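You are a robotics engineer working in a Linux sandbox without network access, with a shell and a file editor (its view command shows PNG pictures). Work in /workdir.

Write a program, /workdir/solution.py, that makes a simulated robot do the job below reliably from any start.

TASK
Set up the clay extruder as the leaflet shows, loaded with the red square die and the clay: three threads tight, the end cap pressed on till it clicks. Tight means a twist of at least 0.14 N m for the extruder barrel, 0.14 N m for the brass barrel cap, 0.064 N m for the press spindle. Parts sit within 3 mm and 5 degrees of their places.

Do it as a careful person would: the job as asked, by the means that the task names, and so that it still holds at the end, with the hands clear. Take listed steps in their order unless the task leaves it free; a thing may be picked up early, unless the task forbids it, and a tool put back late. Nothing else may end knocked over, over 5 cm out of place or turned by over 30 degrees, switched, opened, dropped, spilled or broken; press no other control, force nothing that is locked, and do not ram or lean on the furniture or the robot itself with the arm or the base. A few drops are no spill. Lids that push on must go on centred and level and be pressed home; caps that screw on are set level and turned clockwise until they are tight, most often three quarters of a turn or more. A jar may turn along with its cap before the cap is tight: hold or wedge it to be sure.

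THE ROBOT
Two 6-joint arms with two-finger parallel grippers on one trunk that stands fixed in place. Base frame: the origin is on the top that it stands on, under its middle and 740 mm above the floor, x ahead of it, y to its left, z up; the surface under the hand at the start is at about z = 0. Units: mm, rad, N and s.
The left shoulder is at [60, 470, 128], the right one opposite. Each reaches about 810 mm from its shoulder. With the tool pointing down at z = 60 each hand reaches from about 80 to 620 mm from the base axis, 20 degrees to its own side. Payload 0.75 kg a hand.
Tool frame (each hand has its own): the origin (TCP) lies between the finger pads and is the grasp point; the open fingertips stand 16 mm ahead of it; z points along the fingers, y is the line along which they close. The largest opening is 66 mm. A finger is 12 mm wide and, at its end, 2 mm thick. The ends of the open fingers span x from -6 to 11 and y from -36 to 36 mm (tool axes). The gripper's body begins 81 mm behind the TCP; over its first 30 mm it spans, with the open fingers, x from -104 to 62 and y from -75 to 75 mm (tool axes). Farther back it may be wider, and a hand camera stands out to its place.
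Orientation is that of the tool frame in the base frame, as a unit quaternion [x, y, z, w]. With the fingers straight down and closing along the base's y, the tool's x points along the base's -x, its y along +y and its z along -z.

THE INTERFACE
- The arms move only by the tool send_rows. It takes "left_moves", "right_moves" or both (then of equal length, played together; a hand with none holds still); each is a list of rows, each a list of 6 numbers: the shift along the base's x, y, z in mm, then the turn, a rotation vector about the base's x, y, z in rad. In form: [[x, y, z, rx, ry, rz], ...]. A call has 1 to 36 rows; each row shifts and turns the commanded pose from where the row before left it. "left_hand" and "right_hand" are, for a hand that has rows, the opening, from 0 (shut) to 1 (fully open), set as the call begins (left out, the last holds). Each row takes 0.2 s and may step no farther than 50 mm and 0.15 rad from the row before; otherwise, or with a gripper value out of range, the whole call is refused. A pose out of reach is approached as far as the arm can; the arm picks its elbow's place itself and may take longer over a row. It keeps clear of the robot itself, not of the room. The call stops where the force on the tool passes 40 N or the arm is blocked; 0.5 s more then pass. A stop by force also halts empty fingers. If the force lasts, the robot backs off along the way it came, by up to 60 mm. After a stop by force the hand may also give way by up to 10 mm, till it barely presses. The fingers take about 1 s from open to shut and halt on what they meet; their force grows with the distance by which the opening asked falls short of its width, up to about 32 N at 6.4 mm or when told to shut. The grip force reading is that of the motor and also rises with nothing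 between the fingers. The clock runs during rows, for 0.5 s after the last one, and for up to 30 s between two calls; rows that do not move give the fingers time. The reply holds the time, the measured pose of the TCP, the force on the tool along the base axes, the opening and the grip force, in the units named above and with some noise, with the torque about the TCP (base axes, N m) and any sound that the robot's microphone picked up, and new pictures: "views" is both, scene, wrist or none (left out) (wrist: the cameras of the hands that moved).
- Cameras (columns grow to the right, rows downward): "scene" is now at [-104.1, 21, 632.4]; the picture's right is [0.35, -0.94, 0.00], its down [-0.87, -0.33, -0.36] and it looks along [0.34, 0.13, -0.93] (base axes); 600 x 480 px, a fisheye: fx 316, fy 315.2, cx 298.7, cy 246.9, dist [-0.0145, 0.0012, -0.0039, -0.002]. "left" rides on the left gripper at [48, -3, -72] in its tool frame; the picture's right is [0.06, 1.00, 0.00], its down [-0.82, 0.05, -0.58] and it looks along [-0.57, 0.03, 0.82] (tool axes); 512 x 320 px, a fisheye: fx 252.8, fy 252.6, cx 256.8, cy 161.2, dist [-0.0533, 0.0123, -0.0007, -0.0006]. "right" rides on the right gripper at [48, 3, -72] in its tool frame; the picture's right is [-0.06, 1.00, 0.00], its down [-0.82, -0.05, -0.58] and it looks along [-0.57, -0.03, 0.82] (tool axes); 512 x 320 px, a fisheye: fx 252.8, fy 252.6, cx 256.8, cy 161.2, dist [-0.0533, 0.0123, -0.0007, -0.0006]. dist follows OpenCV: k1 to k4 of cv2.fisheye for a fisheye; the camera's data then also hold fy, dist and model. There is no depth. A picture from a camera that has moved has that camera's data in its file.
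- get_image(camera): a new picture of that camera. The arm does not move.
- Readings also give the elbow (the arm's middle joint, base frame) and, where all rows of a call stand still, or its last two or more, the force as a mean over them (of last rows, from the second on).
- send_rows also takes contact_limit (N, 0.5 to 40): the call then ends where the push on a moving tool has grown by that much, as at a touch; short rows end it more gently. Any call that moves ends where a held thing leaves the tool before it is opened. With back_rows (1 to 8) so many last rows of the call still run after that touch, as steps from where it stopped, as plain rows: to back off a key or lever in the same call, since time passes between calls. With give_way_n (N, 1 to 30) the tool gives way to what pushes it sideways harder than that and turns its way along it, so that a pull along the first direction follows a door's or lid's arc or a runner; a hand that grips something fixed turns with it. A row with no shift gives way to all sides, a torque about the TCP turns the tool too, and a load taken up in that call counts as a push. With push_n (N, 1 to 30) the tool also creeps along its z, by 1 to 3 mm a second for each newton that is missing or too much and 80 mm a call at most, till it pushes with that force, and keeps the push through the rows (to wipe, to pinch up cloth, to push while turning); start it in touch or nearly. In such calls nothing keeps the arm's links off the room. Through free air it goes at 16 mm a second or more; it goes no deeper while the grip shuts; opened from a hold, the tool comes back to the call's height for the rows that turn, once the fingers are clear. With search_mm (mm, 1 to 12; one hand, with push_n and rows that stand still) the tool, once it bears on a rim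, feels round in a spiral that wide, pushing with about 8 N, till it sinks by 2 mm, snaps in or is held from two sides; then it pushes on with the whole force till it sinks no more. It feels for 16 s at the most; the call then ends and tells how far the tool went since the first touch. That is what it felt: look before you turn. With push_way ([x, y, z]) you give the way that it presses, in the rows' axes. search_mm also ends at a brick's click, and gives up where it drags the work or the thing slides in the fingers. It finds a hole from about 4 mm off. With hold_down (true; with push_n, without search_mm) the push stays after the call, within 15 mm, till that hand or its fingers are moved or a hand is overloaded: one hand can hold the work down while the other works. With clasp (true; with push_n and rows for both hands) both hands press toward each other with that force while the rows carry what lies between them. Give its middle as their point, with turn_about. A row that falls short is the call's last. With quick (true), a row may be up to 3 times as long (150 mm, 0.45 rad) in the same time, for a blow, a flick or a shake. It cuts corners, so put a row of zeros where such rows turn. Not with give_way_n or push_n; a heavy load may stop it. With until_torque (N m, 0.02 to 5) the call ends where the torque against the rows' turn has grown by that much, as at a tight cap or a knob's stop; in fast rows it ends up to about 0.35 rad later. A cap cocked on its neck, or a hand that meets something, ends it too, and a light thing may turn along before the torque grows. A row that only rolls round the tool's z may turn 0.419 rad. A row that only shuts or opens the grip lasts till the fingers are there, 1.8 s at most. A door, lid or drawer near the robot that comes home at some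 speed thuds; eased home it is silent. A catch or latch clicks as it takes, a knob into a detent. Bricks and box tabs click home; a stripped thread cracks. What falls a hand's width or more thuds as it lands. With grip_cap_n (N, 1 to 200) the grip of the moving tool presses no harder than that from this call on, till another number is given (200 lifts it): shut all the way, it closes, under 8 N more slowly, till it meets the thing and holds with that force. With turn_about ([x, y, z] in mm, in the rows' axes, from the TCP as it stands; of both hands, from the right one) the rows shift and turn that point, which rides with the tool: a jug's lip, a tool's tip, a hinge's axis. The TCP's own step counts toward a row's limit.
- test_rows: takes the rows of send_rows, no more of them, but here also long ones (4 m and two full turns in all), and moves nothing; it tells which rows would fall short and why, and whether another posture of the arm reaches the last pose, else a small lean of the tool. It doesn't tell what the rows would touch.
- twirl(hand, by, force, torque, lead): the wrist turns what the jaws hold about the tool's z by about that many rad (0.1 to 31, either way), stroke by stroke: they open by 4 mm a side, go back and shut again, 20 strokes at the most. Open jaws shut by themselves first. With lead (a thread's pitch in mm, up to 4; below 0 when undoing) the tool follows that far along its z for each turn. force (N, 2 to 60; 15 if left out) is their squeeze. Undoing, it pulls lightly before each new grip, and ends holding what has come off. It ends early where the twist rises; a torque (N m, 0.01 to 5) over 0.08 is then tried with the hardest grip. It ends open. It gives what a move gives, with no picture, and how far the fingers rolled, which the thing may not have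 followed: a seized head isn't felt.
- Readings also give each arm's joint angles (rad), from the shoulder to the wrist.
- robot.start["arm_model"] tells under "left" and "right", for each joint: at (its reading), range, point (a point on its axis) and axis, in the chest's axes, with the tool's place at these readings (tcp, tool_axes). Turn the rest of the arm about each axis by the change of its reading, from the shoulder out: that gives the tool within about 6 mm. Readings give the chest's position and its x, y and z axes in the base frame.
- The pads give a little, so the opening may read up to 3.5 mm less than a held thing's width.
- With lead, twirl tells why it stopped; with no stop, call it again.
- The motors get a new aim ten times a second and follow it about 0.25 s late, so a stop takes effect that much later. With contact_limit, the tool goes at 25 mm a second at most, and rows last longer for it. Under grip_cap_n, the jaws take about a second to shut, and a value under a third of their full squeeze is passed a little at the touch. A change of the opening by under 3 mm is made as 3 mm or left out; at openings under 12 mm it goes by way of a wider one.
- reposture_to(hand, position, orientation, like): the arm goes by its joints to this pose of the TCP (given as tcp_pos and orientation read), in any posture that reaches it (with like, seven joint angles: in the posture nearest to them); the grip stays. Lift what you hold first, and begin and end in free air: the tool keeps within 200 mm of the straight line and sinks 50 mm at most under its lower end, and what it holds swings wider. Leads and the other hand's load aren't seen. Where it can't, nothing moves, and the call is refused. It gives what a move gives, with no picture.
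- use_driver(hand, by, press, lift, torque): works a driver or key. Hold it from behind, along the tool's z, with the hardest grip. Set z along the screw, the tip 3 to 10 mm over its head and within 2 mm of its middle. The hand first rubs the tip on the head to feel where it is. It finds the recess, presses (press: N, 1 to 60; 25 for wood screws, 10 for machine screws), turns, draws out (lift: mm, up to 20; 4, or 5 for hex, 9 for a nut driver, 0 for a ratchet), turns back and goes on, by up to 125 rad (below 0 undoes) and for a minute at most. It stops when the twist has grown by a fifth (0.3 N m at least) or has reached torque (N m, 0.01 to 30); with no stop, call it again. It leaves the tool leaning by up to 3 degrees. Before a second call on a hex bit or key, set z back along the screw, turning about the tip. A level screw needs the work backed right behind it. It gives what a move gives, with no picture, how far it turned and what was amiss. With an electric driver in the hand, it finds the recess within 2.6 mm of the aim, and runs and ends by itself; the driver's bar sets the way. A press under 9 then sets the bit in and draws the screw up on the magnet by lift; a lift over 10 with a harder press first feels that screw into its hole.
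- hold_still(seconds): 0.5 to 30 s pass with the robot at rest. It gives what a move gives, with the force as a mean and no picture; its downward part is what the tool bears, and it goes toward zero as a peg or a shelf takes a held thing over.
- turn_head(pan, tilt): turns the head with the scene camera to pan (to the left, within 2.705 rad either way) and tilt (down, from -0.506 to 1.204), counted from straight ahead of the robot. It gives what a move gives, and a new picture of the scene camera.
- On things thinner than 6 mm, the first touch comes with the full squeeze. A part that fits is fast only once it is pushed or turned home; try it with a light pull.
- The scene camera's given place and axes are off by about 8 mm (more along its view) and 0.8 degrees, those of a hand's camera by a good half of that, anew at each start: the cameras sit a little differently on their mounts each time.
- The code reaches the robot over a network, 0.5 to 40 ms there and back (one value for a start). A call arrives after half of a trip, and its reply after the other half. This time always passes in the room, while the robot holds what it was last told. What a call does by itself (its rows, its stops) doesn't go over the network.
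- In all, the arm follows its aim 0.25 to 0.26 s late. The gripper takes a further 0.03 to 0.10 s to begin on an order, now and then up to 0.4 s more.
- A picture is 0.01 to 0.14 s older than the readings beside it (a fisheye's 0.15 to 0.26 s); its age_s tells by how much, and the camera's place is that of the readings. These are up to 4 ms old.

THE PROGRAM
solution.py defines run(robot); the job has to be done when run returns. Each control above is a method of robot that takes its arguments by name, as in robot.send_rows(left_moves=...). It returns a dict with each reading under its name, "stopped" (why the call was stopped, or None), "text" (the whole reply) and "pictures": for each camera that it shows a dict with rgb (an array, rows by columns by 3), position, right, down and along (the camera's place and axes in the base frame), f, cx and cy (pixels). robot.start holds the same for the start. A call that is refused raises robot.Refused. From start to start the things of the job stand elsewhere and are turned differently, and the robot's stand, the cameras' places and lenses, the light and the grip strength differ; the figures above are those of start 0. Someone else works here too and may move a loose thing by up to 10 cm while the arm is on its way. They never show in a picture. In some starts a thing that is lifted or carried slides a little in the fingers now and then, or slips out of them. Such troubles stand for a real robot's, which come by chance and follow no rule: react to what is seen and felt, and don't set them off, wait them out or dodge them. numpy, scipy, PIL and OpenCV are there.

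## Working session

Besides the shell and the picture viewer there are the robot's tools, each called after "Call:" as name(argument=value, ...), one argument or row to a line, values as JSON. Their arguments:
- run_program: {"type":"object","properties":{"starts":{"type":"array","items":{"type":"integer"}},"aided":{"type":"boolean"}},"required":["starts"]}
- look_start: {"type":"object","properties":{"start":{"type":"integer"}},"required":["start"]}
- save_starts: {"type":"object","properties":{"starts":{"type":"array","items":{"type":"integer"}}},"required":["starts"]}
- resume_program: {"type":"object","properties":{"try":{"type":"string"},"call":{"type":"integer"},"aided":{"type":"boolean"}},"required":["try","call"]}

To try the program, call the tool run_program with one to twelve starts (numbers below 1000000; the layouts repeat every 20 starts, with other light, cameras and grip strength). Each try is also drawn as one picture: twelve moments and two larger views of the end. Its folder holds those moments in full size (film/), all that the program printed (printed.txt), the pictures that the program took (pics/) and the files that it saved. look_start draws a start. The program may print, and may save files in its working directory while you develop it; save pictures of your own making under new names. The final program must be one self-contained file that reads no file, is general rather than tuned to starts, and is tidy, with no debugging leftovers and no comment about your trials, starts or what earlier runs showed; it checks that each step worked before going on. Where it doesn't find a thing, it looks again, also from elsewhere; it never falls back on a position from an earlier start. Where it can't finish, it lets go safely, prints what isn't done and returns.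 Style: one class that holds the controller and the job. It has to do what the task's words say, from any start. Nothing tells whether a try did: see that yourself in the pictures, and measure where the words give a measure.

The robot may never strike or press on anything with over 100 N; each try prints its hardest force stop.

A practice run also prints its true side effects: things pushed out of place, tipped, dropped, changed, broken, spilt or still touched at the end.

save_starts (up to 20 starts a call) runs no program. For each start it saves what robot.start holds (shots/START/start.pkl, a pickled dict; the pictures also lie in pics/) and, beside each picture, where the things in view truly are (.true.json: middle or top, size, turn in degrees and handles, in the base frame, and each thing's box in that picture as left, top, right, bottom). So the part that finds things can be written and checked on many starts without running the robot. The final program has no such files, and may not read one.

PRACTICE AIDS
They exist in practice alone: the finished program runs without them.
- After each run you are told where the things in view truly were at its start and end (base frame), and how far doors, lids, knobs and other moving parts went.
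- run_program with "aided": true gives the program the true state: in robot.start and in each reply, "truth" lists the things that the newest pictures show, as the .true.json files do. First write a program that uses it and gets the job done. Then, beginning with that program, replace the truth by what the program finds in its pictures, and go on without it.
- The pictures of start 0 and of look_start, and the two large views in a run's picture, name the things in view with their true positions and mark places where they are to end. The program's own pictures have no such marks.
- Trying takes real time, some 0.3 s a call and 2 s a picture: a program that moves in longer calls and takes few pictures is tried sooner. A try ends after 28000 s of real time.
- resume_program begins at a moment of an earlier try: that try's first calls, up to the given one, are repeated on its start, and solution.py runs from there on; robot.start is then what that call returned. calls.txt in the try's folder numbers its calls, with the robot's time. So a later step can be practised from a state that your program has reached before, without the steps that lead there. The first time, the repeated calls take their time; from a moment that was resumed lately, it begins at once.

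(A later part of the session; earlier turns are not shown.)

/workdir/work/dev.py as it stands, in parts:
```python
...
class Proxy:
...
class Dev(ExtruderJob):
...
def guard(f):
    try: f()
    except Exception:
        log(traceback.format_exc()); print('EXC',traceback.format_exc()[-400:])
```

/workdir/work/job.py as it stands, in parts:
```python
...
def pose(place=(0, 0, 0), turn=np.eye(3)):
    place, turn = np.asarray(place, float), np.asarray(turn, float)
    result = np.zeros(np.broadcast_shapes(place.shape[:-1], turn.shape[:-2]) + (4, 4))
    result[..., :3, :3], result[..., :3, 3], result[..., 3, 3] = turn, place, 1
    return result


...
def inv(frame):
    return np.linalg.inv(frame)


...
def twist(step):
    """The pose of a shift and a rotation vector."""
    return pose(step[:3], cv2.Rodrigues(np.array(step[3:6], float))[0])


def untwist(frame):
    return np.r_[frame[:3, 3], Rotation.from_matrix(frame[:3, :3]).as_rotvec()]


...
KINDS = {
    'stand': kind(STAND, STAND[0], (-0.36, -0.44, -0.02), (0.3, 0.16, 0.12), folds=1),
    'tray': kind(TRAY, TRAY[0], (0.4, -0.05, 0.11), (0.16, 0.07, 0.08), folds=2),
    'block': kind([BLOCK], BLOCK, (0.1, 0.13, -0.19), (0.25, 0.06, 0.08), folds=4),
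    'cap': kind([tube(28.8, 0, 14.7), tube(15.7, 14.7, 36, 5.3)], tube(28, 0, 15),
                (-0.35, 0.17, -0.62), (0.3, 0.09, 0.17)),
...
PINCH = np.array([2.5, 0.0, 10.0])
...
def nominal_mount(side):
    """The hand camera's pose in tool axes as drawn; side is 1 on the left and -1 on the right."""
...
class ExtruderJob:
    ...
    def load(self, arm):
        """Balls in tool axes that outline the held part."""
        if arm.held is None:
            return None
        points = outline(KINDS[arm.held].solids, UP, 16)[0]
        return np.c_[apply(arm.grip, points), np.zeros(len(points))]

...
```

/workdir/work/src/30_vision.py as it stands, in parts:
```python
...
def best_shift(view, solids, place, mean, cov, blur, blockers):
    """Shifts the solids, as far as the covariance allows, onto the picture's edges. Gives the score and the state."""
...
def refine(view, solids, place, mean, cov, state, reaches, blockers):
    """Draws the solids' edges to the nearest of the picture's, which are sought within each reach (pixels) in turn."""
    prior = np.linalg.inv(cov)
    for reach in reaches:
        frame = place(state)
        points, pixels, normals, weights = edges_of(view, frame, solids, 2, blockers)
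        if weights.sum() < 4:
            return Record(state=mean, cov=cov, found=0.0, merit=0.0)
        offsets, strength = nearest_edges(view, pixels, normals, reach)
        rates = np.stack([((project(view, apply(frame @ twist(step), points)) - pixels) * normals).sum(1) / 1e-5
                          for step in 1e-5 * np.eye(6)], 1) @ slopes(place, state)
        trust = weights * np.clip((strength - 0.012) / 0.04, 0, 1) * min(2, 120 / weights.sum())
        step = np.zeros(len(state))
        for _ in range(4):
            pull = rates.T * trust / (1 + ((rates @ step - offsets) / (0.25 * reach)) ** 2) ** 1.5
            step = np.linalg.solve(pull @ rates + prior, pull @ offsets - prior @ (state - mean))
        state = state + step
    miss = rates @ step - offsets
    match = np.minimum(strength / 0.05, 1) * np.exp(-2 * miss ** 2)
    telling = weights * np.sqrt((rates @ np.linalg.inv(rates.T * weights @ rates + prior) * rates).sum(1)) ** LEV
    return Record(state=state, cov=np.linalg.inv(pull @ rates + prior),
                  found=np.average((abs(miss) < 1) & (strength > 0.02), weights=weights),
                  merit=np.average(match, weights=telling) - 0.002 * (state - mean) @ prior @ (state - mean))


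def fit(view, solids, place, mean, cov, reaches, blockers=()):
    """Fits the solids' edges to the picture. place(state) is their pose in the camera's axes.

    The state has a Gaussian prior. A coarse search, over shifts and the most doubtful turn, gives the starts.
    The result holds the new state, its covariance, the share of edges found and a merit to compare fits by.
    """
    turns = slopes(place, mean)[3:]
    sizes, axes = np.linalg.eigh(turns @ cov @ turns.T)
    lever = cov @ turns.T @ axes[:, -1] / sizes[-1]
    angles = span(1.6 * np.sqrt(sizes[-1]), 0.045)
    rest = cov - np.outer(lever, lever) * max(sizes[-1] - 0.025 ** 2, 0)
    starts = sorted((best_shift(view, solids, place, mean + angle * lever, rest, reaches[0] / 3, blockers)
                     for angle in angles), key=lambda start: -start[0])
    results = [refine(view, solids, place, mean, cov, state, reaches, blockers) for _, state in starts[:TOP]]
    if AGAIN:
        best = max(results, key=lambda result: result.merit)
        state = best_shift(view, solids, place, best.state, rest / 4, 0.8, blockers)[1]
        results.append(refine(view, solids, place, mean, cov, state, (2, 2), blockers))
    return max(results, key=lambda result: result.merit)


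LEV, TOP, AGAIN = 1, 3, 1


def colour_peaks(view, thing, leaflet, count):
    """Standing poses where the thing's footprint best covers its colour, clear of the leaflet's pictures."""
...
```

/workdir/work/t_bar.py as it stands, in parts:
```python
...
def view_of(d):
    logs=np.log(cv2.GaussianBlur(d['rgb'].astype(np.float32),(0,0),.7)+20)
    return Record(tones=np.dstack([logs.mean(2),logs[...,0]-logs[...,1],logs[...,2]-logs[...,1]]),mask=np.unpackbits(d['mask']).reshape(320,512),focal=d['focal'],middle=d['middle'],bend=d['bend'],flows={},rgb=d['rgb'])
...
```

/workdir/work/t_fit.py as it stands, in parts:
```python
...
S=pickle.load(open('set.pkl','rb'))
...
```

```bash
cd /workdir/work; cat dev.py; cat sm; cat lg; cat build.sh; cat off.py; cat t_fit.py; cat mkset.py
```

```text
import sys,os,pickle,time,traceback,json
sys.path.insert(0,'/workdir/work')
import numpy as np, cv2
import job
from job import *
np.set_printoptions(precision=1,suppress=True,linewidth=220)
TN={'tray':'catch tray','block':'spindle block','cap':'brass barrel cap','wheel':'hand wheel','barrel':'extruder barrel','clay':'terracotta clay roll','die':'square die','spindle':'press spindle'}
LOG=open('log.txt','a')
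def log(*a):
    print(f'[{P.n}]',*a,file=LOG,flush=True)
class P:
    n=0
class Proxy:
    def __init__(s,r): s.r=r; s.start=r.start; s.Refused=r.Refused; s.truth={}; s.pic=None
    def __getattr__(s,k):
        f=getattr(s.r,k)
        def g(**kw):
            rep=f(**kw); P.n+=1
            for t in rep.get('truth') or []: s.truth[t['name']]=t
            for c in (rep.get('pictures') or {}).values(): s.pic=c
            if rep.get('stopped'): log('STOP',k,rep['stopped'])
            for line in rep['text'].split('\n'):
                if 'sound' in line.lower() or 'hear' in line.lower(): log('SOUND',line,rep.get('heard'))
            return rep
        return g
def overlay(view,items,name,scale=2):
    im=cv2.resize((255*(view.rgb[:,:,::-1]/255.)**.75).astype(np.uint8),None,fx=scale,fy=scale,interpolation=cv2.INTER_CUBIC)
    for frame,solids in items:
        try: px=edges_of(view,frame,solids,1.2)[1]
        except Exception: continue
        for u,v in (px+.5)*scale:
            if 0<=u<im.shape[1] and 0<=v<im.shape[0]: im[int(v),int(u)]=(255,0,255)
    cv2.imwrite(name,im,[cv2.IMWRITE_JPEG_QUALITY,92,cv2.IMWRITE_JPEG_SAMPLING_FACTOR,cv2.IMWRITE_JPEG_SAMPLING_FACTOR_444])
_mv=job.make_view
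def mv(p):
    v=_mv(p); v.rgb=p['rgb']; v.n=P.n; v.k=0; return v
job.make_view=mv
_fit=job.fit
SAVE=[True]; DUMP=[True]
def fit2(view,solids,place,mean,cov,reaches,blockers=()):
    r=_fit(view,solids,place,mean,cov,reaches,blockers)
    if view.rgb.shape[1]==512:
        view.k+=1; who=sys._getframe(1).f_code.co_name
        if who=='register': who=sys._getframe(2).f_code.co_name
        d=untwist(inv(place(mean))@place(r.state))
        log(f' fit {view.n}_{view.k} {who} found {r.found:.2f} seen {r.seen:.0f} odd {r.odd:.1f} moved',d[:3],np.degrees(d[3:]))
        if DUMP[0]:
            nm=[k for k,t in KINDS.items() if t.solids is solids]; nm=nm[0] if nm else who
            cam=view.camera(view.eye.state) if hasattr(view,'eye') else None
            pickle.dump(dict(name=nm,who=who,rgb=view.rgb,mask=np.packbits(view.mask),focal=view.focal,middle=view.middle,bend=view.bend,frame=place(r.state),prior=place(mean),found=r.found,cam=cam,blockers=blockers,solids=solids),open(f'f{view.n:04d}_{view.k}.pkl','wb'))
        if SAVE[0]: overlay(view,[(place(r.state),solids)],f'o{view.n:04d}_{view.k}.jpg')
    return r
job.fit=fit2
class Dev(ExtruderJob):
    def tr(s,name):
        t=s.robot.truth.get(TN.get(name,name)); return t and (t['centre'],t['yaw'],t['tilt'],t['foot_top_z'])
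    def ft(s,arm):
        r=s.reply; n=arm.name
        return f"F{np.array(r.get(n+'_mean force',r[n+'_ft_force']))} T{np.round(r[n+'_wrist_torque'],2).tolist()} open {r[n+'_opening']} grip {r[n+'_finger_force']}"
    def follow(s,arm,path,*a,**k):
        q0=s.posture(arm); out=super().follow(arm,path,*a,**k)
        if len(path):
            q=s.posture(arm); e=s.tool(arm)[:3,3]-s.tool(arm,path[-1])[:3,3]
            f=sys._getframe(1); f=f.f_back if f.f_code.co_name=='glide' else f
            log('  go',arm.name[0],f.f_code.co_name,len(path),'at',s.tool(arm)[:3,3],'err',e,'dq',(1000*(q-path[-1])).round().astype(int))
        return out
    def mark(s,label):
        d={k:v for k,v in s.__dict__.items() if k not in('robot','reply')}
        pickle.dump((P.n,d),open(f'ck_{label}.pkl','wb')); log('CHECKPOINT',label)
    def restore(s,folder,label):
        P.n,d=pickle.load(open(f'/workdir/runs/{folder}/ck_{label}.pkl','rb')); s.__dict__.update(d)
    def foot(s,arm): return s.held_at(arm)[:3,3]
    def trace(s,arm,name,turned,felt,excess):
        log('  tw',name,round(turned/TURN,3),felt[-1],round(excess[-1],2),s.foot(arm),s.opening(arm))
    def trace2(s,arm,name,off):
        log('INSPECT',name,off[:3],np.degrees(off[3:]),'truth',s.tr(name),'stand',s.stand[:2,3])
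    def setback(s,e):
        log('SETBACK',e,'<',' '.join(f.name for f in traceback.extract_tb(e.__traceback__)[1:]))
    def advance(s,name):
        s.mark(f'{P.n}'); log('ADVANCE',name,'t',s.reply['t']); super().advance(name)
    def take(s,name,to_fit):
        arm=super().take(name,to_fit); T=s.tool(arm)
        log('TOOK',name,arm.name,'fit' if to_fit else 'aside','at',(T@arm.grip)[:3,3],'tilt %.2f'%np.arccos(-T[2,2]),s.ft(arm),s.tr(name)); return arm
    def check_grip(s,arm):
        g=arm.grip; v=super().check_grip(arm); d=untwist(inv(g)@arm.grip)
        if norm(d[:3])>1.5 or norm(d[3:])>.04: log('SLID',arm.held,d[:3],np.degrees(d[3:]),s.tr(arm.held))
        return v
    def lower(s,arm,goal,touch):
        n=P.n; ok=super().lower(arm,goal,touch); log('LOWER',arm.held,ok,P.n-n,s.foot(arm),s.ft(arm)); return ok
    def screw(s,arm,yaw):
        super().screw(arm,yaw); log('TIGHT',arm.held,s.ft(arm))
    def survey(s):
        super().survey(); log('SURVEY missing',s.missing())
    def txt(s): return ' | '.join(l for l in s.reply['text'].split('\n') if not any(l.startswith(k) for k in ('left_','right_','t:','chest','head','truth')))[:500]
def guard(f):
    try: f()
    except Exception:
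        log(traceback.format_exc()); print('EXC',traceback.format_exc()[-400:])
#!/bin/bash
# sm run start... : short summary of logs
r=$1; shift
for s in "$@"; do echo == $s; grep -E "${P:-SETBACK|INSPECT|TOOK|SLID|LOWER|TIGHT|STOP|SOUND|Trace|NOTE}" /workdir/runs/${r}_start$s/log.txt | sed -E 's/ F\[[^]]*\] T\[[^]]*\]//; s/ stand \[.*//; s/; the commanded pose.*//; s/advance advance/adv/; s/ +/ /g' | cut -c1-${W:-170}; done
#!/bin/bash
# lg [grep -v pattern] : newest log
d=$(ls -dt /workdir/runs/*/ | head -1); echo $d; grep -vE "${1:-xxxx}" $d/log.txt | cut -c1-${2:-220}
#!/bin/bash
cat /workdir/work/src/*.py > /workdir/work/job.py
import sys,pickle,json,time
from job import *
np.set_printoptions(precision=1,suppress=True,linewidth=220)
TN={'tray':'catch tray','block':'spindle block','cap':'brass barrel cap','wheel':'hand wheel','barrel':'extruder barrel','clay':'terracotta clay roll','die':'square die','spindle':'press spindle'}
TR=json.load(open('/workdir/work/truth.json'))
def make(s):
    st=pickle.load(open(f'/workdir/shots/{s}/start.pkl','rb'))
    j=ExtruderJob(Record(start=st)); T=TR[str(s)]
    c=T['round die']['centre']; j.stand=standing(c[0]+100,c[1]-200)
    for n in KINDS:
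        t=T.get(TN.get(n,n))
        if t: j.places[n]=standing(t['centre'][0],t['centre'][1],6*(n=='spindle'),np.radians(t['yaw']+90*(n=='tray')))
    t=T.get('leaflet')
    if t: j.leaflet=standing(t['centre'][0],t['centre'][1],0,np.radians(t['yaw']+90))
    for a in j.arms:
        j.reply=dict(j.reply); P=pose((300,400*a.side,240),pointing(-.3*a.side,0))
        j.reply[a.name+'_tcp_pos']=P[:3,3]; j.reply[a.name+'_orientation']=Rotation.from_matrix(P[:3,:3]).as_quat()
    return j
def at(folder,label):
    j=make(int(folder.split('start')[1])%20); j.__dict__.update(pickle.load(open(f'/workdir/runs/{folder}/ck_{label}.pkl','rb'))[1]); return j
import pickle,sys,time,job,job_old2
from job import *
from t_bar import view_of
S=pickle.load(open('set.pkl','rb'))
def trial(k,d,rng,f):
    v=d.setdefault('view',None) or view_of(d); d['view']=v; T=d['frame']; sol=KINDS[k[0]].solids
    if k[1]=='hand':
        M=inv(nominal_mount(0))@pose(PINCH); G=inv(M)@T
        e=np.array([2,.4,4,.01,.07,.03])*rng.uniform(-1.5,1.5,6); G=twist(e)@G
        place=lambda s:M@twist(s)@G; sd=[2.5,.7,3,.02,.1,.04]; R=(6,4,3,2,2)
    else:
        sd=on_table(k[0],8); e=np.array(sd)*rng.uniform(-1,1,6)*[1,1,1,1,1,.7]; G=T@twist(e); place=lambda s:G@twist(s); R=(4,3,2,2)
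    r=f(v,sol,place,np.zeros(6),np.diag(sd)**2,R,d['blockers']); x=untwist(inv(T)@place(r.state))
    return norm(x[:2]),abs(x[2]),np.degrees(norm(x[3:5])),r.found
def test(f,keys,n=2):
    t0=time.time(); out=[]
    for k in keys:
        rng=np.random.default_rng(0); E=np.array([trial(k,d,rng,f) for d in S[k] for _ in range(n)])
        out.append(f"{k[0][:4]}/{k[1][0]} {((E[:,0]>1.3)|(E[:,1]>2)|(E[:,2]>3)).sum()}")
    print(' '.join(out),'t %.0f'%(time.time()-t0),flush=True)
if __name__=='__main__':
    keys=[k for k in sorted(S) if k[1]=='hand']+[('tray','table'),('piston','table'),('end cap','table'),('barrel','table')]
    for c in sys.argv[1:]:
        print(c,end=': ')
        if c=='old': test(job_old2.fit,keys)
        else: job.LEV,job.TOP,job.AGAIN=eval(c); test(job.fit,keys)
import glob,pickle,random,collections,sys
from job import *
S=collections.defaultdict(list)
F=sorted(glob.glob('/workdir/runs/027*/f*.pkl')); random.Random(0).shuffle(F); seen=collections.Counter()
for f in F:
    d=pickle.load(open(f,'rb'))
    if d['who'] not in('measure','<genexpr>') or d['name'] not in KINDS: continue
    W=d['cam']@d['frame']
    k=(d['name'],'hand' if d['who']!='measure' else 'table' if W[2,3]<4 else 'mounted')
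    if d['found']<.6 or seen[k,f.split('/')[3]]>=3 or len(S[k])>=14: continue
    seen[k,f.split('/')[3]]+=1; d['f']=f[14:]; S[k].append(d)
pickle.dump(dict(S),open('set.pkl','wb'))
for k,v in sorted(S.items()): print(k,len(v),np.round(np.percentile([d['found'] for d in v],[0,50,100]),2))
```

```bash
cd /workdir/work; export OMP_NUM_THREADS=1 OPENBLAS_NUM_THREADS=1
cat > /workdir/solution.py <<'E'
import sys; sys.path.insert(0,'/workdir/work')
from dev import *
def run(robot):
    guard(Dev(Proxy(robot)).run)
E
python - <<'E'
import re
s=open('src/30_vision.py').read()
s=s.replace(""".sum(1)) ** LEV""",""".sum(1))""")
s=s.replace("""starts[:TOP]]
    if AGAIN:
        best = max(results, key=lambda result: result.merit)
        state = best_shift(view, solids, place, best.state, rest / 4, 0.8, blockers)[1]
        results.append(refine(view, solids, place, mean, cov, state, (2, 2), blockers))
""","""starts[:3]]
""")
s=s.replace("""LEV, TOP, AGAIN = 1, 3, 1


""","")
open('src/30_vision.py','w').write(s)
s=open('dev.py').read()
s=s.replace("seen {r.seen:.0f} odd {r.odd:.1f}","merit {r.merit:.2f}")
open('dev.py','w').write(s)
E
./build.sh
cat > t_fit2.py <<'E'
from t_fit import *
np.set_printoptions(precision=1,suppress=True,linewidth=200)
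for nm in sys.argv[1:]:
    k=(nm,'hand'); rng=np.random.default_rng(0)
    for d in S[k]:
        v=view_of(d); T=d['frame']; sol=KINDS[nm].solids; M=inv(nominal_mount(0))@pose(PINCH); out=[]
        for i in range(3):
            G=inv(M)@T; e=np.array([2,.4,4,.01,.07,.03])*rng.uniform(-1.5,1.5,6)*(i>0); G=twist(e)@G
            place=lambda s:M@twist(s)@G; sd=[2.5,.7,3,.02,.1,.04]
            r=fit(v,sol,place,np.zeros(6),np.diag(sd)**2,(6,4,3,2,2),d['blockers']); x=untwist(inv(T)@place(r.state))
            out.append(f'{x[:3]} {np.degrees(norm(x[3:5])):.1f} m{r.merit:.2f}')
        print(d['f'][9:],' | '.join(out))
E
python t_fit2.py die piston spindle
```

```text
111/f0113_1.pkl [0.1 0.1 0.3] 0.2 m0.57 | [0.1 0.3 0. ] 3.7 m0.62 | [0.2 0.1 0.2] 0.8 m0.57
105/f0221_1.pkl [-0.   0.8  0.5] 0.4 m0.69 | [-0.  -0.1 -0.1] 0.3 m0.65 | [-0.1  1.   0.6] 0.5 m0.69
105/f0215_2.pkl [0.1 0.  0. ] 0.1 m0.71 | [-0.  -0.1 -0. ] 0.2 m0.70 | [ 0.1 -0.2 -0.1] 0.3 m0.72
101/f0169_1.pkl [-0.1  1.1  1. ] 3.5 m0.71 | [-0.1  1.2  1.2] 3.6 m0.69 | [-0.1  1.1  1.1] 3.5 m0.71
103/f0188_2.pkl [-0. -0.  0.] 0.1 m0.68 | [ 0. -0. -0.] 0.2 m0.67 | [-0.  -0.1 -0.1] 0.4 m0.66
101/f0164_2.pkl [ 0.3 -0.6 -0.3] 2.5 m0.61 | [ 0.3 -0.6 -0.3] 2.5 m0.62 | [ 0.3 -0.3 -0.1] 2.6 m0.60
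107/f0286_2.pkl [-0.  0.  0.] 0.0 m0.71 | [-0.1  0.   0. ] 0.1 m0.72 | [-0. -0. -0.] 0.1 m0.70
110/f0202_1.pkl [-0.1  0.2  0.3] 0.3 m0.65 | [-0.2  0.3  0.5] 0.4 m0.62 | [-0.3  0.3  0.4] 0.5 m0.64
102/f0113_2.pkl [ 0.  0. -0.] 0.1 m0.70 | [ 0. -0.  0.] 0.1 m0.68 | [-0.  0. -0.] 0.3 m0.67
103/f0195_1.pkl [0.1 0.2 0.1] 1.9 m0.59 | [-0.8  2.4  3.2] 4.8 m0.59 | [0.1 0.2 0.4] 1.2 m0.58
102/f0113_1.pkl [ 0.  -0.1  0.1] 0.2 m0.69 | [ 0.1 -0.   0. ] 0.4 m0.69 | [ 0.1 -0.   0. ] 0.1 m0.68
110/f0201_1.pkl [-0.2  0.4  0.6] 0.5 m0.64 | [-0.2  0.4  0.5] 0.9 m0.63 | [-0.4  0.5  0.7] 0.5 m0.62
103/f0188_1.pkl [ 0.  -0.2 -0.3] 0.4 m0.69 | [ 0.1 -0.2 -0.3] 0.4 m0.65 | [ 0.1 -0.2 -0.3] 0.4 m0.66
102/f0160_2.pkl [-0.1  0.1  0.3] 3.1 m0.60 | [-0.1  0.  -0. ] 0.2 m0.60 | [-0.1 -0.1  0.1] 0.1 m0.56
105/f0414_2.pkl [ 0.  -0.  -0.1] 0.1 m0.53 | [ 0.1 -0.  -0.3] 0.3 m0.54 | [ 0.   0.1 -0.7] 1.0 m0.54
106/f0529_1.pkl [ 0.   0.2 -0.2] 2.7 m0.55 | [-0.1  0.2 -6.5] 4.6 m0.52 | [ 0.  -0.   0.3] 0.2 m0.63
106/f0631_2.pkl [-3.1 -1.8 -2.2] 4.3 m0.48 | [ 0.1 -0.1  0.1] 0.3 m0.60 | [-4.  -2.6 -0.8] 12.4 m0.50
101/f0477_1.pkl [ 0.   0.  -0.1] 0.3 m0.60 | [-0.   0.1  0. ] 0.2 m0.61 | [ 0.1  0.1 -0.1] 0.4 m0.60
105/f0382_2.pkl [ 0.  -0.   0.1] 0.4 m0.68 | [ 0.  -0.1 -0. ] 0.5 m0.67 | [ 0.1 -0.1 -0.1] 0.8 m0.68
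107/f0612_1.pkl [ 0.6 -1.8 -0.4] 3.7 m0.63 | [ 0.6 -2.5 -2.8] 3.7 m0.60 | [ 0.8 -1.7 -0.3] 4.0 m0.64
106/f0529_2.pkl [ 0.   0.2 -0.3] 2.7 m0.55 | [-0.   0.  -0.3] 0.3 m0.60 | [ 0.1  0.8 -2.5] 9.9 m0.53
105/f0380_2.pkl [ 0.  -0.  -0.1] 0.0 m0.60 | [-0.1 -0.   0.8] 0.6 m0.60 | [-0.  -0.   0.3] 0.4 m0.59
101/f0475_2.pkl [-0.  -0.  -0.1] 0.2 m0.56 | [0. 0. 0.] 0.1 m0.55 | [ 0.2  0.  -0.2] 0.4 m0.54
107/f0616_1.pkl [ 0.1 -0.1 -0.3] 0.5 m0.60 | [-0.3 -0.3  1.6] 7.4 m0.61 | [ 0.1 -0.1 -0.4] 0.7 m0.59
107/f0619_2.pkl [-0.1 -0.   0. ] 0.2 m0.62 | [-0.  -0.   0.1] 0.4 m0.62 | [ 0.8 -1.1  0. ] 6.4 m0.51
101/f0473_2.pkl [-0.1 -0.1 -0.1] 0.4 m0.52 | [ 0.5 -0.3 -1.4] 1.2 m0.52 | [-0.2  0.   0.4] 0.5 m0.49
100/f0545_1.pkl [-0.   0.  -0.1] 0.2 m0.66 | [ 0.2  0.4 -4. ] 8.8 m0.59 | [ 0.1 -0.1  0. ] 0.2 m0.63
100/f0545_2.pkl [-0. -0.  0.] 0.0 m0.62 | [-0.1  0.6 -4.2] 9.0 m0.62 | [-0.1 -0.2 -1.4] 6.3 m0.48
107/f0744_1.pkl [-0.1 -0.1  0.9] 0.3 m0.54 | [-0.1 -0.1  0.4] 0.1 m0.56 | [-0.1 -0.1  0.5] 0.1 m0.53
107/f0770_1.pkl [-3.7 -4.4  0.6] 5.3 m0.54 | [-3.7 -4.3  0.4] 5.5 m0.54 | [-4.  -4.7  0.9] 5.5 m0.53
106/f0754_2.pkl [ 0.   0.  -0.1] 0.0 m0.58 | [ 0.  -0.   0.1] 0.1 m0.59 | [-1.8 -2.2 -2.6] 4.3 m0.54
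101/f0633_1.pkl [ 0.1  0.  -0.2] 0.2 m0.58 | [ 0.1 -0.   0. ] 0.0 m0.57 | [ 0.1  0.1 -0.2] 0.2 m0.57
101/f0631_1.pkl [ 0.6  0.2 -0.6] 0.3 m0.57 | [ 0.6  0.2 -0.7] 0.3 m0.56 | [ 0.7  0.3 -0.8] 0.3 m0.56
100/f0670_2.pkl [-0.3 -0.3  0.6] 0.2 m0.60 | [ 0.  -0.  -0.2] 0.6 m0.58 | [-0.3 -0.3  0.9] 0.1 m0.60
101/f0629_1.pkl [ 0.2  0.1 -0.2] 0.1 m0.59 | [ 1.6  1.5 -0.9] 1.0 m0.59 | [ 1.6  1.5 -0.8] 1.0 m0.58
105/f0546_1.pkl [-2.3 -0.2 -0.9] 2.6 m0.53 | [-2.4 -0.2 -0.7] 2.5 m0.53 | [-2.3 -0.3 -0.7] 2.4 m0.54
107/f0744_2.pkl [-0.  -0.   0.1] 0.0 m0.53 | [0.1 0.1 0.4] 0.2 m0.52 | [-0.1  0.  -0.1] 0.1 m0.53
100/f0672_2.pkl [ 0. -0.  0.] 0.0 m0.57 | [-0.3 -0.6  0.4] 0.2 m0.56 | [ 0. -0. -0.] 0.0 m0.56
105/f0549_1.pkl [-0.1 -0.  -0.1] 0.2 m0.52 | [ 0.2  0.  -0.2] 0.1 m0.52 | [ 1.1  0.2 -1.9] 0.9 m0.52
100/f0674_2.pkl [-0.1 -0.1  0.1] 0.0 m0.60 | [ 0.3  0.3 -0.7] 0.4 m0.57 | [-0.1 -0.1  0.3] 0.1 m0.59
106/f0751_2.pkl [ 0.1  0.  -0.4] 0.1 m0.59 | [ 0.8  0.6 -3. ] 0.5 m0.56 | [ 0.3  0.2 -1.1] 0.2 m0.58
105/f0546_2.pkl [-1.8 -0.1 -0.6] 2.0 m0.53 | [-1.2  0.  -2.4] 2.3 m0.55 | [ 0.2 -0.   0.7] 0.6 m0.50
```

```bash
cd /workdir/work; cat mont.py; cat > m4.py <<'E'
import sys,cv2,numpy as np
# m4.py cols x0,y0,x1,y1 path...
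cols=int(sys.argv[1]); x0,y0,x1,y1=map(int,sys.argv[2].split(','))
import glob
ims=[]
for p in sys.argv[3:]:
    f=glob.glob('/workdir/runs/'+p.replace('/','*/o',1)+'.jpg') if not p.startswith('/') else [p]
    im=cv2.imread(f[0])[y0:y1,x0:x1].copy(); cv2.putText(im,p[-22:],(4,14),0,.45,(0,255,255),1); ims.append(im)
while len(ims)%cols: ims.append(0*ims[0])
cv2.imwrite('a.png',np.vstack([np.hstack(ims[i:i+cols]) for i in range(0,len(ims),cols)]))
E
python m4.py 3 300,100,730,560 027_start107/0770_1 027_start105/0546_1 027_start101/0629_1 027_start106/0631_2 027_start107/0612_1 027_start100/0545_1
```

```text
import sys,cv2,numpy as np
# mont.py folder cols crop(x0,y0,x1,y1) names...
d=sys.argv[1]; cols=int(sys.argv[2]); x0,y0,x1,y1=map(int,sys.argv[3].split(','))
ims=[]
for n in sys.argv[4:]:
    if '.' not in n: a,b=n.split('_'); n=f'o{int(a):04d}_{b}.jpg'
    im=cv2.imread(f'/workdir/runs/{d}/{n}')
    if im.shape[1]<700: im=cv2.resize(im,None,fx=2,fy=2,interpolation=cv2.INTER_CUBIC)
    im=im[y0:y1,x0:x1].copy(); cv2.putText(im,n,(4,16),0,.55,(0,255,255),1); ims.append(im)
while len(ims)%cols: ims.append(0*ims[0])
cv2.imwrite('/workdir/work/a.png',np.vstack([np.hstack(ims[i:i+cols]) for i in range(0,len(ims),cols)]))
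```

View /workdir/work/a.png

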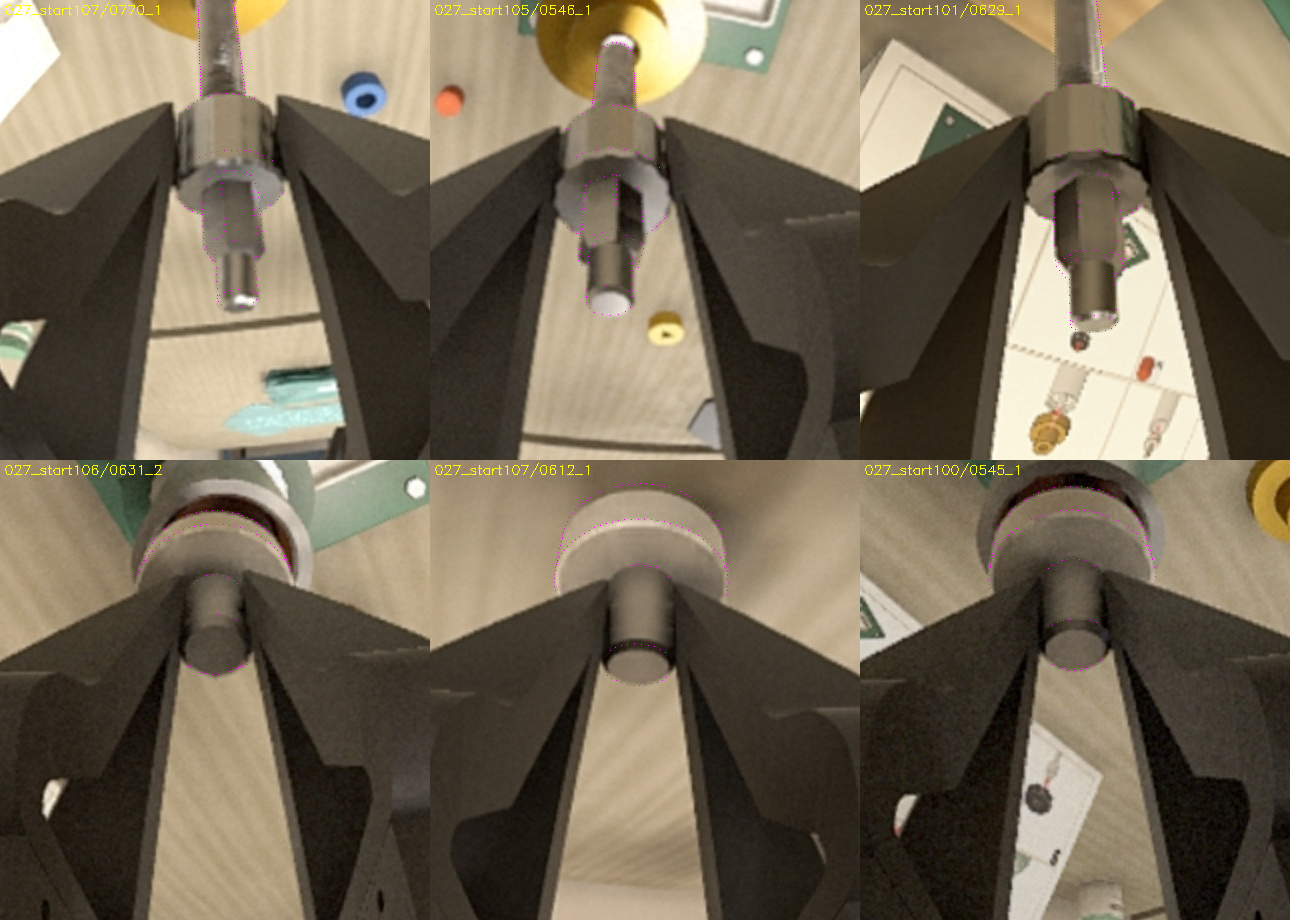

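```bash
cd /workdir/runs; for n in tray die barrel clay piston cap spindle wheel "end cap"; do echo "$n: $(grep -h "INSPECT $n \[" 027*/log.txt | sed -E 's/.*INSPECT [a-z ]*\[([^]]*)\] \[([^]]*)\].*/\1;\2/' | awk -F'[ ;]+' '{n=0; for(i=1;i<=NF;i++) if($i!="") v[n++]=$i; printf "%s(%s) ", v[2], v[5]}' | cut -c1-330)"; done; python - <<'E'
import json,numpy as np
T=json.load(open('/workdir/work/truth.json'))
print([(s,round(T[s]['round die']['centre'][0]+100),round(T[s]['round die']['centre'][1]-200)) for s in T if int(s)<20 and 'round die' in T[s]])
print([(T[s]['press spindle']['yaw'],T[s]['spindle block']['yaw']) for s in T if int(s)<10])
E
```

```text
tray: 0.(-0.8) 0.(0.5) -0.(0.1) 0.(0.1) -0.1(0.1) 0.2(0.2) 0.1(-0.4) 0.1(0.8) 0.1(-0.2) -0.(0.2) -0.(0.5) 0.(0.3) 0.(-0.9) 0.(-0.2) -0.(-0.1) 0.1(0.2) 0.(-0.2) -0.(0.5) -0.(-0.1) -0.(0.6) 0.(-0.) 0.1(0.5) 0.(0.9) 0.(0.5) 0.(0.8) 0.(-0.2) 0.(0.4) 0.(0.2) -0.(0.9) 0.(-0.4) -0.(-0.1) -0.(0.7) 0.(-0.3) -0.(0.2) 0.1(-0.2) 0.(0.3) 
die: 1.5(-1.5) 2.9(-0.3) 3.2(-0.) 3.(-0.2) 1.(-0.1) 2.1(1.8) 2.(3.7) 2.1(1.2) 2.4(0.1) 3.1(-0.5) 2.7(0.4) 2.6(0.6) 3.3(-0.1) 2.5(-0.7) 3.1(-1.2) 2.9(-0.2) 2.5(1.) 1.(0.3) 1.7(0.5) -0.1(1.3) 2.2(0.5) 2.3(0.2) 2.6(-0.1) 2.2(1.5) 2.1(0.5) 2.(0.3) 1.8(-1.6) 3.3(-0.9) 1.6(-0.3) 1.3(-6.) 2.4(-0.2) 2.4(-0.3) 2.9(1.5) 2.4(-0.6) 2.7(-1.3) 2.6
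barrel: 2.1(-0.5) 2.6(0.) 0.7(1.1) 2.3(-1.1) 2.1(-0.) 0.4(-0.) 3.3(-2.2) 1.2(-1.9) 2.4(-0.9) 2.1(0.) 0.1(0.) 1.8(-0.1) 1.7(-1.4) 1.9(0.4) 2.7(1.2) 2.8(0.9) 2.8(1.) 
clay: -0.7(-0.1) -1.2(-0.1) -0.6(-0.) -1.5(0.) -1.3(-0.3) -2.7(0.1) 
piston: -1.8(-0.1) -0.3(0.1) -0.8(0.1) 7.2(-0.) 9.1(0.3) -3.1(-0.1) -1.2(-0.1) -1.2(-0.1) 
cap: 1.(0.3) 0.6(-1.3) -0.3(-0.3) 0.(2.1) -0.1(0.2) 
spindle: -0.6(2.2) -0.7(0.7) -0.1(1.9) -0.7(-1.3) 
wheel: 0.5(-0.2) 0.(-0.7) -0.(-14.7) -0.1(0.7) -0.1(0.2) 
end cap: 0.3(-0.7) 0.7(-0.1) 1.1(-0.3) 
[('0', 350, -20), ('1', 350, -20), ('2', 350, -70), ('3', 350, 80), ('4', 300, -20), ('5', 350, -70), ('6', 250, -20), ('7', 350, -20), ('8', 250, 80), ('9', 300, 30), ('10', 350, 30), ('11', 250, 80), ('12', 250, 80), ('13', 300, 80), ('14', 350, 80), ('15', 300, 30), ('16', 350, -20), ('17', 350, 80), ('18', 350, 80), ('19', 350, 30)]
[(-82.0, -82.0), (-84.0, -84.0), (-67.0, -67.0), (-120.0, -120.0), (-109.0, -109.0), (-64.0, -64.0), (-93.0, -93.0), (-88.0, -88.0), (-90.0, -90.0), (-110.0, -110.0)]
```

```bash
cd /workdir/runs; for n in die barrel clay piston cap spindle wheel "end cap"; do echo "$n: $(grep -h "LOWER $n " 027*/log.txt | sed -E 's/.*LOWER [a-z ]* (True|False) ([0-9]+) \[([^]]*)\].*/\1 \2 \3/' | awk '{printf "%s%s/%s ", substr($1,1,1),$2,$5}' | cut -c1-420)"; done; cd ../work; grep -n "INSPECT die" ../runs/027_start100/log.txt | head -3 | cut -c1-200;  grep -B3 "INSPECT die" ../runs/027_start100/log.txt | head -4 | cut -c1-200;  grep -B3 "INSPECT barrel" ../runs/027_start100/log.txt | head -4 | cut -c1-200
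```

```text
die: T2/59.8 T2/60. T2/61.7 T3/61.9 T9/62.5 F5/63.7 F9/63.6 T2/0.8 T4/59.9 T8/61. T6/61.5 T3/61.9 T9/61.9 T5/61.2 T3/61.9 T10/60.8 T2/62. T6/62.8 T11/62.5 T9/61.9 T5/-1.2 T3/59.6 T9/62.4 T10/60. T9/61. T11/61.3 T4/59. T5/61.9 T6/62.1 T4/61.6 T5/60.2 F5/64.5 T3/0.2 T4/61.8 T3/61.7 T5/61.2 T4/62.6 T8/61.8 T6/60.9 T2/61.2 T8/61.7 T3/62.5 T2/61.2 
barrel: T2/66.3 F12/79. T9/65.8 T9/66.7 T9/64.5 T9/63.5 T2/66.3 F12/73.7 T3/66. T7/65.6 F11/106.5 F11/85.9 T8/66.1 F12/69.6 T2/66.9 T5/66.5 T9/65.1 T9/66.9 T9/66.8 F12/70.8 
clay: T9/110. T9/111.9 T4/114.5 T5/-0.3 T2/114.1 T3/113.6 T4/112.5 
piston: T3/133.3 T9/131.1 T8/0.3 T2/128. T4/-0.5 T2/128.1 F5/135.7 T4/128.5 F5/135.2 T2/-0.7 T4/130.2 T2/132.1 
cap: T4/145.8 T2/0.8 T6/145.8 T3/-0.1 T9/145.6 T5/145.4 T2/145.1 T5/-0.4 
spindle: T9/173.9 T2/173.7 T4/174.4 T9/173.4 T5/6.6 T2/174. 
wheel: T4/228.2 T2/227.9 T2/228.7 T3/228.4 T2/228.2 
end cap: T4/241.8 T3/242.9 T2/-0.8 T8/-0.7 T5/-0.5 T6/-0.7 T5/-0.3 T4/0.9 T5/-0.5 T2/0.2 T3/-0.1 T5/-0.4 T2/-0.7 T7/-0.2 T4/0.3 T9/0.3 T3/242.8 F6/1.6 T2/-0.7 
329:[259] INSPECT die [-0.8  0.1  1.5] [-0.5 -1.  -1.5] truth ([350.0, -21.0, 69.0], -90.0, 0, [60.0, 78.0]) stand [351.8 -22.3]
[259]  fit 259_1 sight_stand found 0.86 seen 294 odd 0.6 moved [-0.3  0.  -0.1] [ 0.   0.1 -0. ]
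[259]  fit 259_2 measure found 0.89 seen 84 odd 1.3 moved [-0.6 -0.1  1.2] [ 0.  -0.5 -1. ]
[259]  fit 259_3 measure found 0.89 seen 84 odd 0.9 moved [-0.3  0.2  0.4] [-0.5 -0.5 -0.7]
[259] INSPECT die [-0.8  0.1  1.5] [-0.5 -1.  -1.5] truth ([350.0, -21.0, 69.0], -90.0, 0, [60.0, 78.0]) stand [351.8 -22.3]
[343]   go l rise 6 at [351.2 -18.8 200. ] err [ 0.1  2.  -1.5] dq [ -2   9 -18  11 -10 -11]
[344]  fit 344_1 sight_stand found 0.90 seen 75 odd 0.9 moved [ 0.3  0.7 -0.3] [ 0.1 -0.2  0.1]
[344]  fit 344_2 measure found 0.72 seen 164 odd 1.2 moved [-0.4 -0.2  2.2] [ 0.1 -0.8  0. ]
[344] INSPECT barrel [-0.2 -0.1  2.1] [ 0.  -0.8 -0.5] truth ([350.0, -20.0, 104.0], -9.0, 0, [60.0, 148.0]) stand [351.8 -22.3]
```

```bash
cd /workdir/runs; grep -B10 -m1 "LOWER barrel True 9" 027_start101/log.txt 027_start100/log.txt 027_start106/log.txt -h | cut -c1-130; grep -B10 -m1 "LOWER spindle True 9" 027*/log.txt -h | cut -c1-130
```

```text
[273]  fit 273_3 sight_stand found 0.77 seen 85 odd 0.3 moved [-0.1  0.   0.1] [-0.  0. -0.]
[274]   go l lower 2 at [355.6  -5.5 149.6] err [ 0.8 -0.  -0. ] dq [ 1  1 -3  1 -5 -1]
[275]   go l settle 3 at [353.3  -2.8 149.3] err [-1.7  2.5 -0.1] dq [-1  3 -5  2 11 -1]
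[276]   go l settle 1 at [354.5  -7.2 151.4] err [-0.2 -1.7  1.7] dq [ 0  0  6 -5 -1  1]
[277]   go l settle 3 at [356.6  -6.1 151.4] err [ 1.7 -0.6  0.1] dq [ 0  0 -1  6 -8 -1]
[278]   go l settle 3 at [354.3  -5.5 151. ] err [-0.6 -0.   0.1] dq [ 0 -5 11 -4 12  7]
[279]   go l settle 3 at [355.7  -6.8 150.4] err [ 0.7 -1.  -0.8] dq [ 0 -1 -2  1 -8 -3]
[280]   go l settle 3 at [353.6  -5.4 150. ] err [-1.5  0.4 -0.2] dq [-1 -1  3 -4  8  3]
[281]   go l settle 3 at [356.5  -6.4 150.5] err [ 1.5 -0.4  0.2] dq [ 0  0  0  7 -5 -2]
[282]   go l lower 8 at [354.1  -4.6 145.9] err [-0.8  0.9  5.8] dq [ 0 12 -2 -2  3  0]
[282] LOWER barrel True 9 [-0.7  0.3 66.7] F[ 2.  -5.3  3.5] T[0.42, 0.09, 0.05] open 44.9 grip 32.8
--
[460] TOOK barrel right aside at [351.6 -22.9  62. ] tilt 0.27 F[-0.7 -0.8  2.2] T[0.04, -0.18, -0.05] open 46.0 grip 32.6 ([350.0
[461]   go r lower 5 at [352.  -22.2 143.1] err [-0.6 -0.8 -8.5] dq [ -1 -11  -8   2  -3  -8]
[462]   go r settle 1 at [352.  -22.3 143. ] err [-0.9 -0.7 -8.6] dq [  0 -12  -6   3   0  -9]
[463]   go r settle 1 at [351.9 -22.  144.3] err [-1.1 -0.2 -7.3] dq [  2 -13  -1  -1   5 -10]
[464]   go r settle 1 at [351.8 -22.  144.7] err [-0.5 -0.5 -6.7] dq [  1 -13   2  -2   6  -9]
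[465]   go r settle 1 at [351.8 -22.  144.9] err [-0.  -1.2 -7. ] dq [  0 -11  -3  -3   3  -5]
[466]   go r settle 1 at [352.  -21.8 145.3] err [ 0.2 -0.8 -6.3] dq [ -1 -11  -1  -2   3   2]
[467]   go r settle 1 at [351.9 -21.7 145.9] err [-0.3 -0.2 -5.4] dq [  0 -11   2  -1   5   5]
[468]   go r settle 1 at [352.  -21.6 146.3] err [ 0.1 -0.7 -5.6] dq [-2 -9 -2  4  2  5]
[469]   go r lower 4 at [352.7 -21.1 146.9] err [0.2 0.3 5.1] dq [0 5 8 0 7 3]
[469] LOWER barrel True 9 [ 0.4  0.8 65.8] F[-3.1 -6.5 -7.4] T[-0.28, 0.06, 0.18] open 46.0 grip 33.1
[676]  fit 676_3 sight_stand found 0.86 seen 146 odd 0.7 moved [-0.1 -0.1  0.1] [-0. -0.  0.]
[677]   go r lower 2 at [352.8 -24.9 248. ] err [ 1.1 -0.3  0.2] dq [-3  2 -4  2 -6  0]
[678]   go r settle 3 at [351.  -24.8 245.9] err [-0.9  0.1 -2. ] dq [ 1 -4  1  2  5  2]
[679]   go r settle 3 at [352.8 -24.5 245.9] err [ 0.7  0.1 -0.1] dq [-1  0 -1 -1 -3 -5]
[680]   go r settle 3 at [352.3 -23.7 243.7] err [ 0.2  0.9 -2.2] dq [  0   1  -9   2 -12  -3]
[681]   go r settle 1 at [351.6 -24.9 246.3] err [-0.2 -0.4 -1.1] dq [ 1 -6  8 -3 11  9]
[682]   go r settle 3 at [352.7 -22.9 247.1] err [0.8 1.3 0.5] dq [ 0  1 -1  2 -9 -2]
[683]   go r settle 3 at [350.7 -24.5 248.9] err [-1.3 -0.3  2.3] dq [ 1  0  7  3 10  1]
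[684]   go r settle 3 at [353.  -24.6 249.1] err [ 1.2 -0.3  0.1] dq [-1 -1  3 -3  1  3]
[685]   go r lower 8 at [351.9 -25.  244.2] err [ 0.2 -0.4  5.6] dq [-2  9  1  3 -3 -6]
[685] LOWER spindle True 9 [  0.8   0.4 173.9] F[6.3 6.6 3.7] T[-0.2, 0.01, -0.03] open 20.5 grip 32.9
--
[754]  fit 754_3 sight_stand found 0.80 seen 288 odd 0.3 moved [ 0.  -0.   0.1] [-0.  0.  0.]
[755]   go r lower 3 at [251.8 -24.7 251.8] err [-1.3 -0.6  0.5] dq [ 5  4 -4 -7  0  3]
[756]   go r settle 3 at [252.7 -25.  251.9] err [ 0.3 -0.9  0.1] dq [ 0 -1  2 -2  5 -1]
[757]   go r settle 3 at [252.8 -23.8 252.1] err [0.4 0.3 0.1] dq [ 0  4 -7 -1 -9 -1]
[758]   go r settle 3 at [251.7 -24.8 252. ] err [-0.7 -0.5 -0.1] dq [ 0  3 -5  3 -1 -1]
[759]   go r settle 3 at [252.4 -25.6 253.5] err [ 0.1 -1.2  1.6] dq [ 0  0  5 -2  8  1]
[760]   go r settle 3 at [252.  -23.5 254.2] err [-0.3  1.1  0.6] dq [ 1  0  1  2 -4  2]
[761]   go r settle 1 at [253.9 -23.2 249.9] err [ 0.8  0.9 -1.4] dq [ 0 -4  2 -3 -3 -1]
[762]   go r settle 3 at [253.5 -23.5 250.4] err [0.3 0.3 0.4] dq [-2 -6 11  4  8 -3]
[763]   go r lower 6 at [252.9 -24.7 247.2] err [-0.2 -0.6  4.3] dq [-1 13 -6  2 -8  6]
[763] LOWER spindle True 9 [  0.1   0.4 173.4] F[3.5 8.7 6.4] T[-0.23, 0.21, 0.04] open 20.3 grip 32.6
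```

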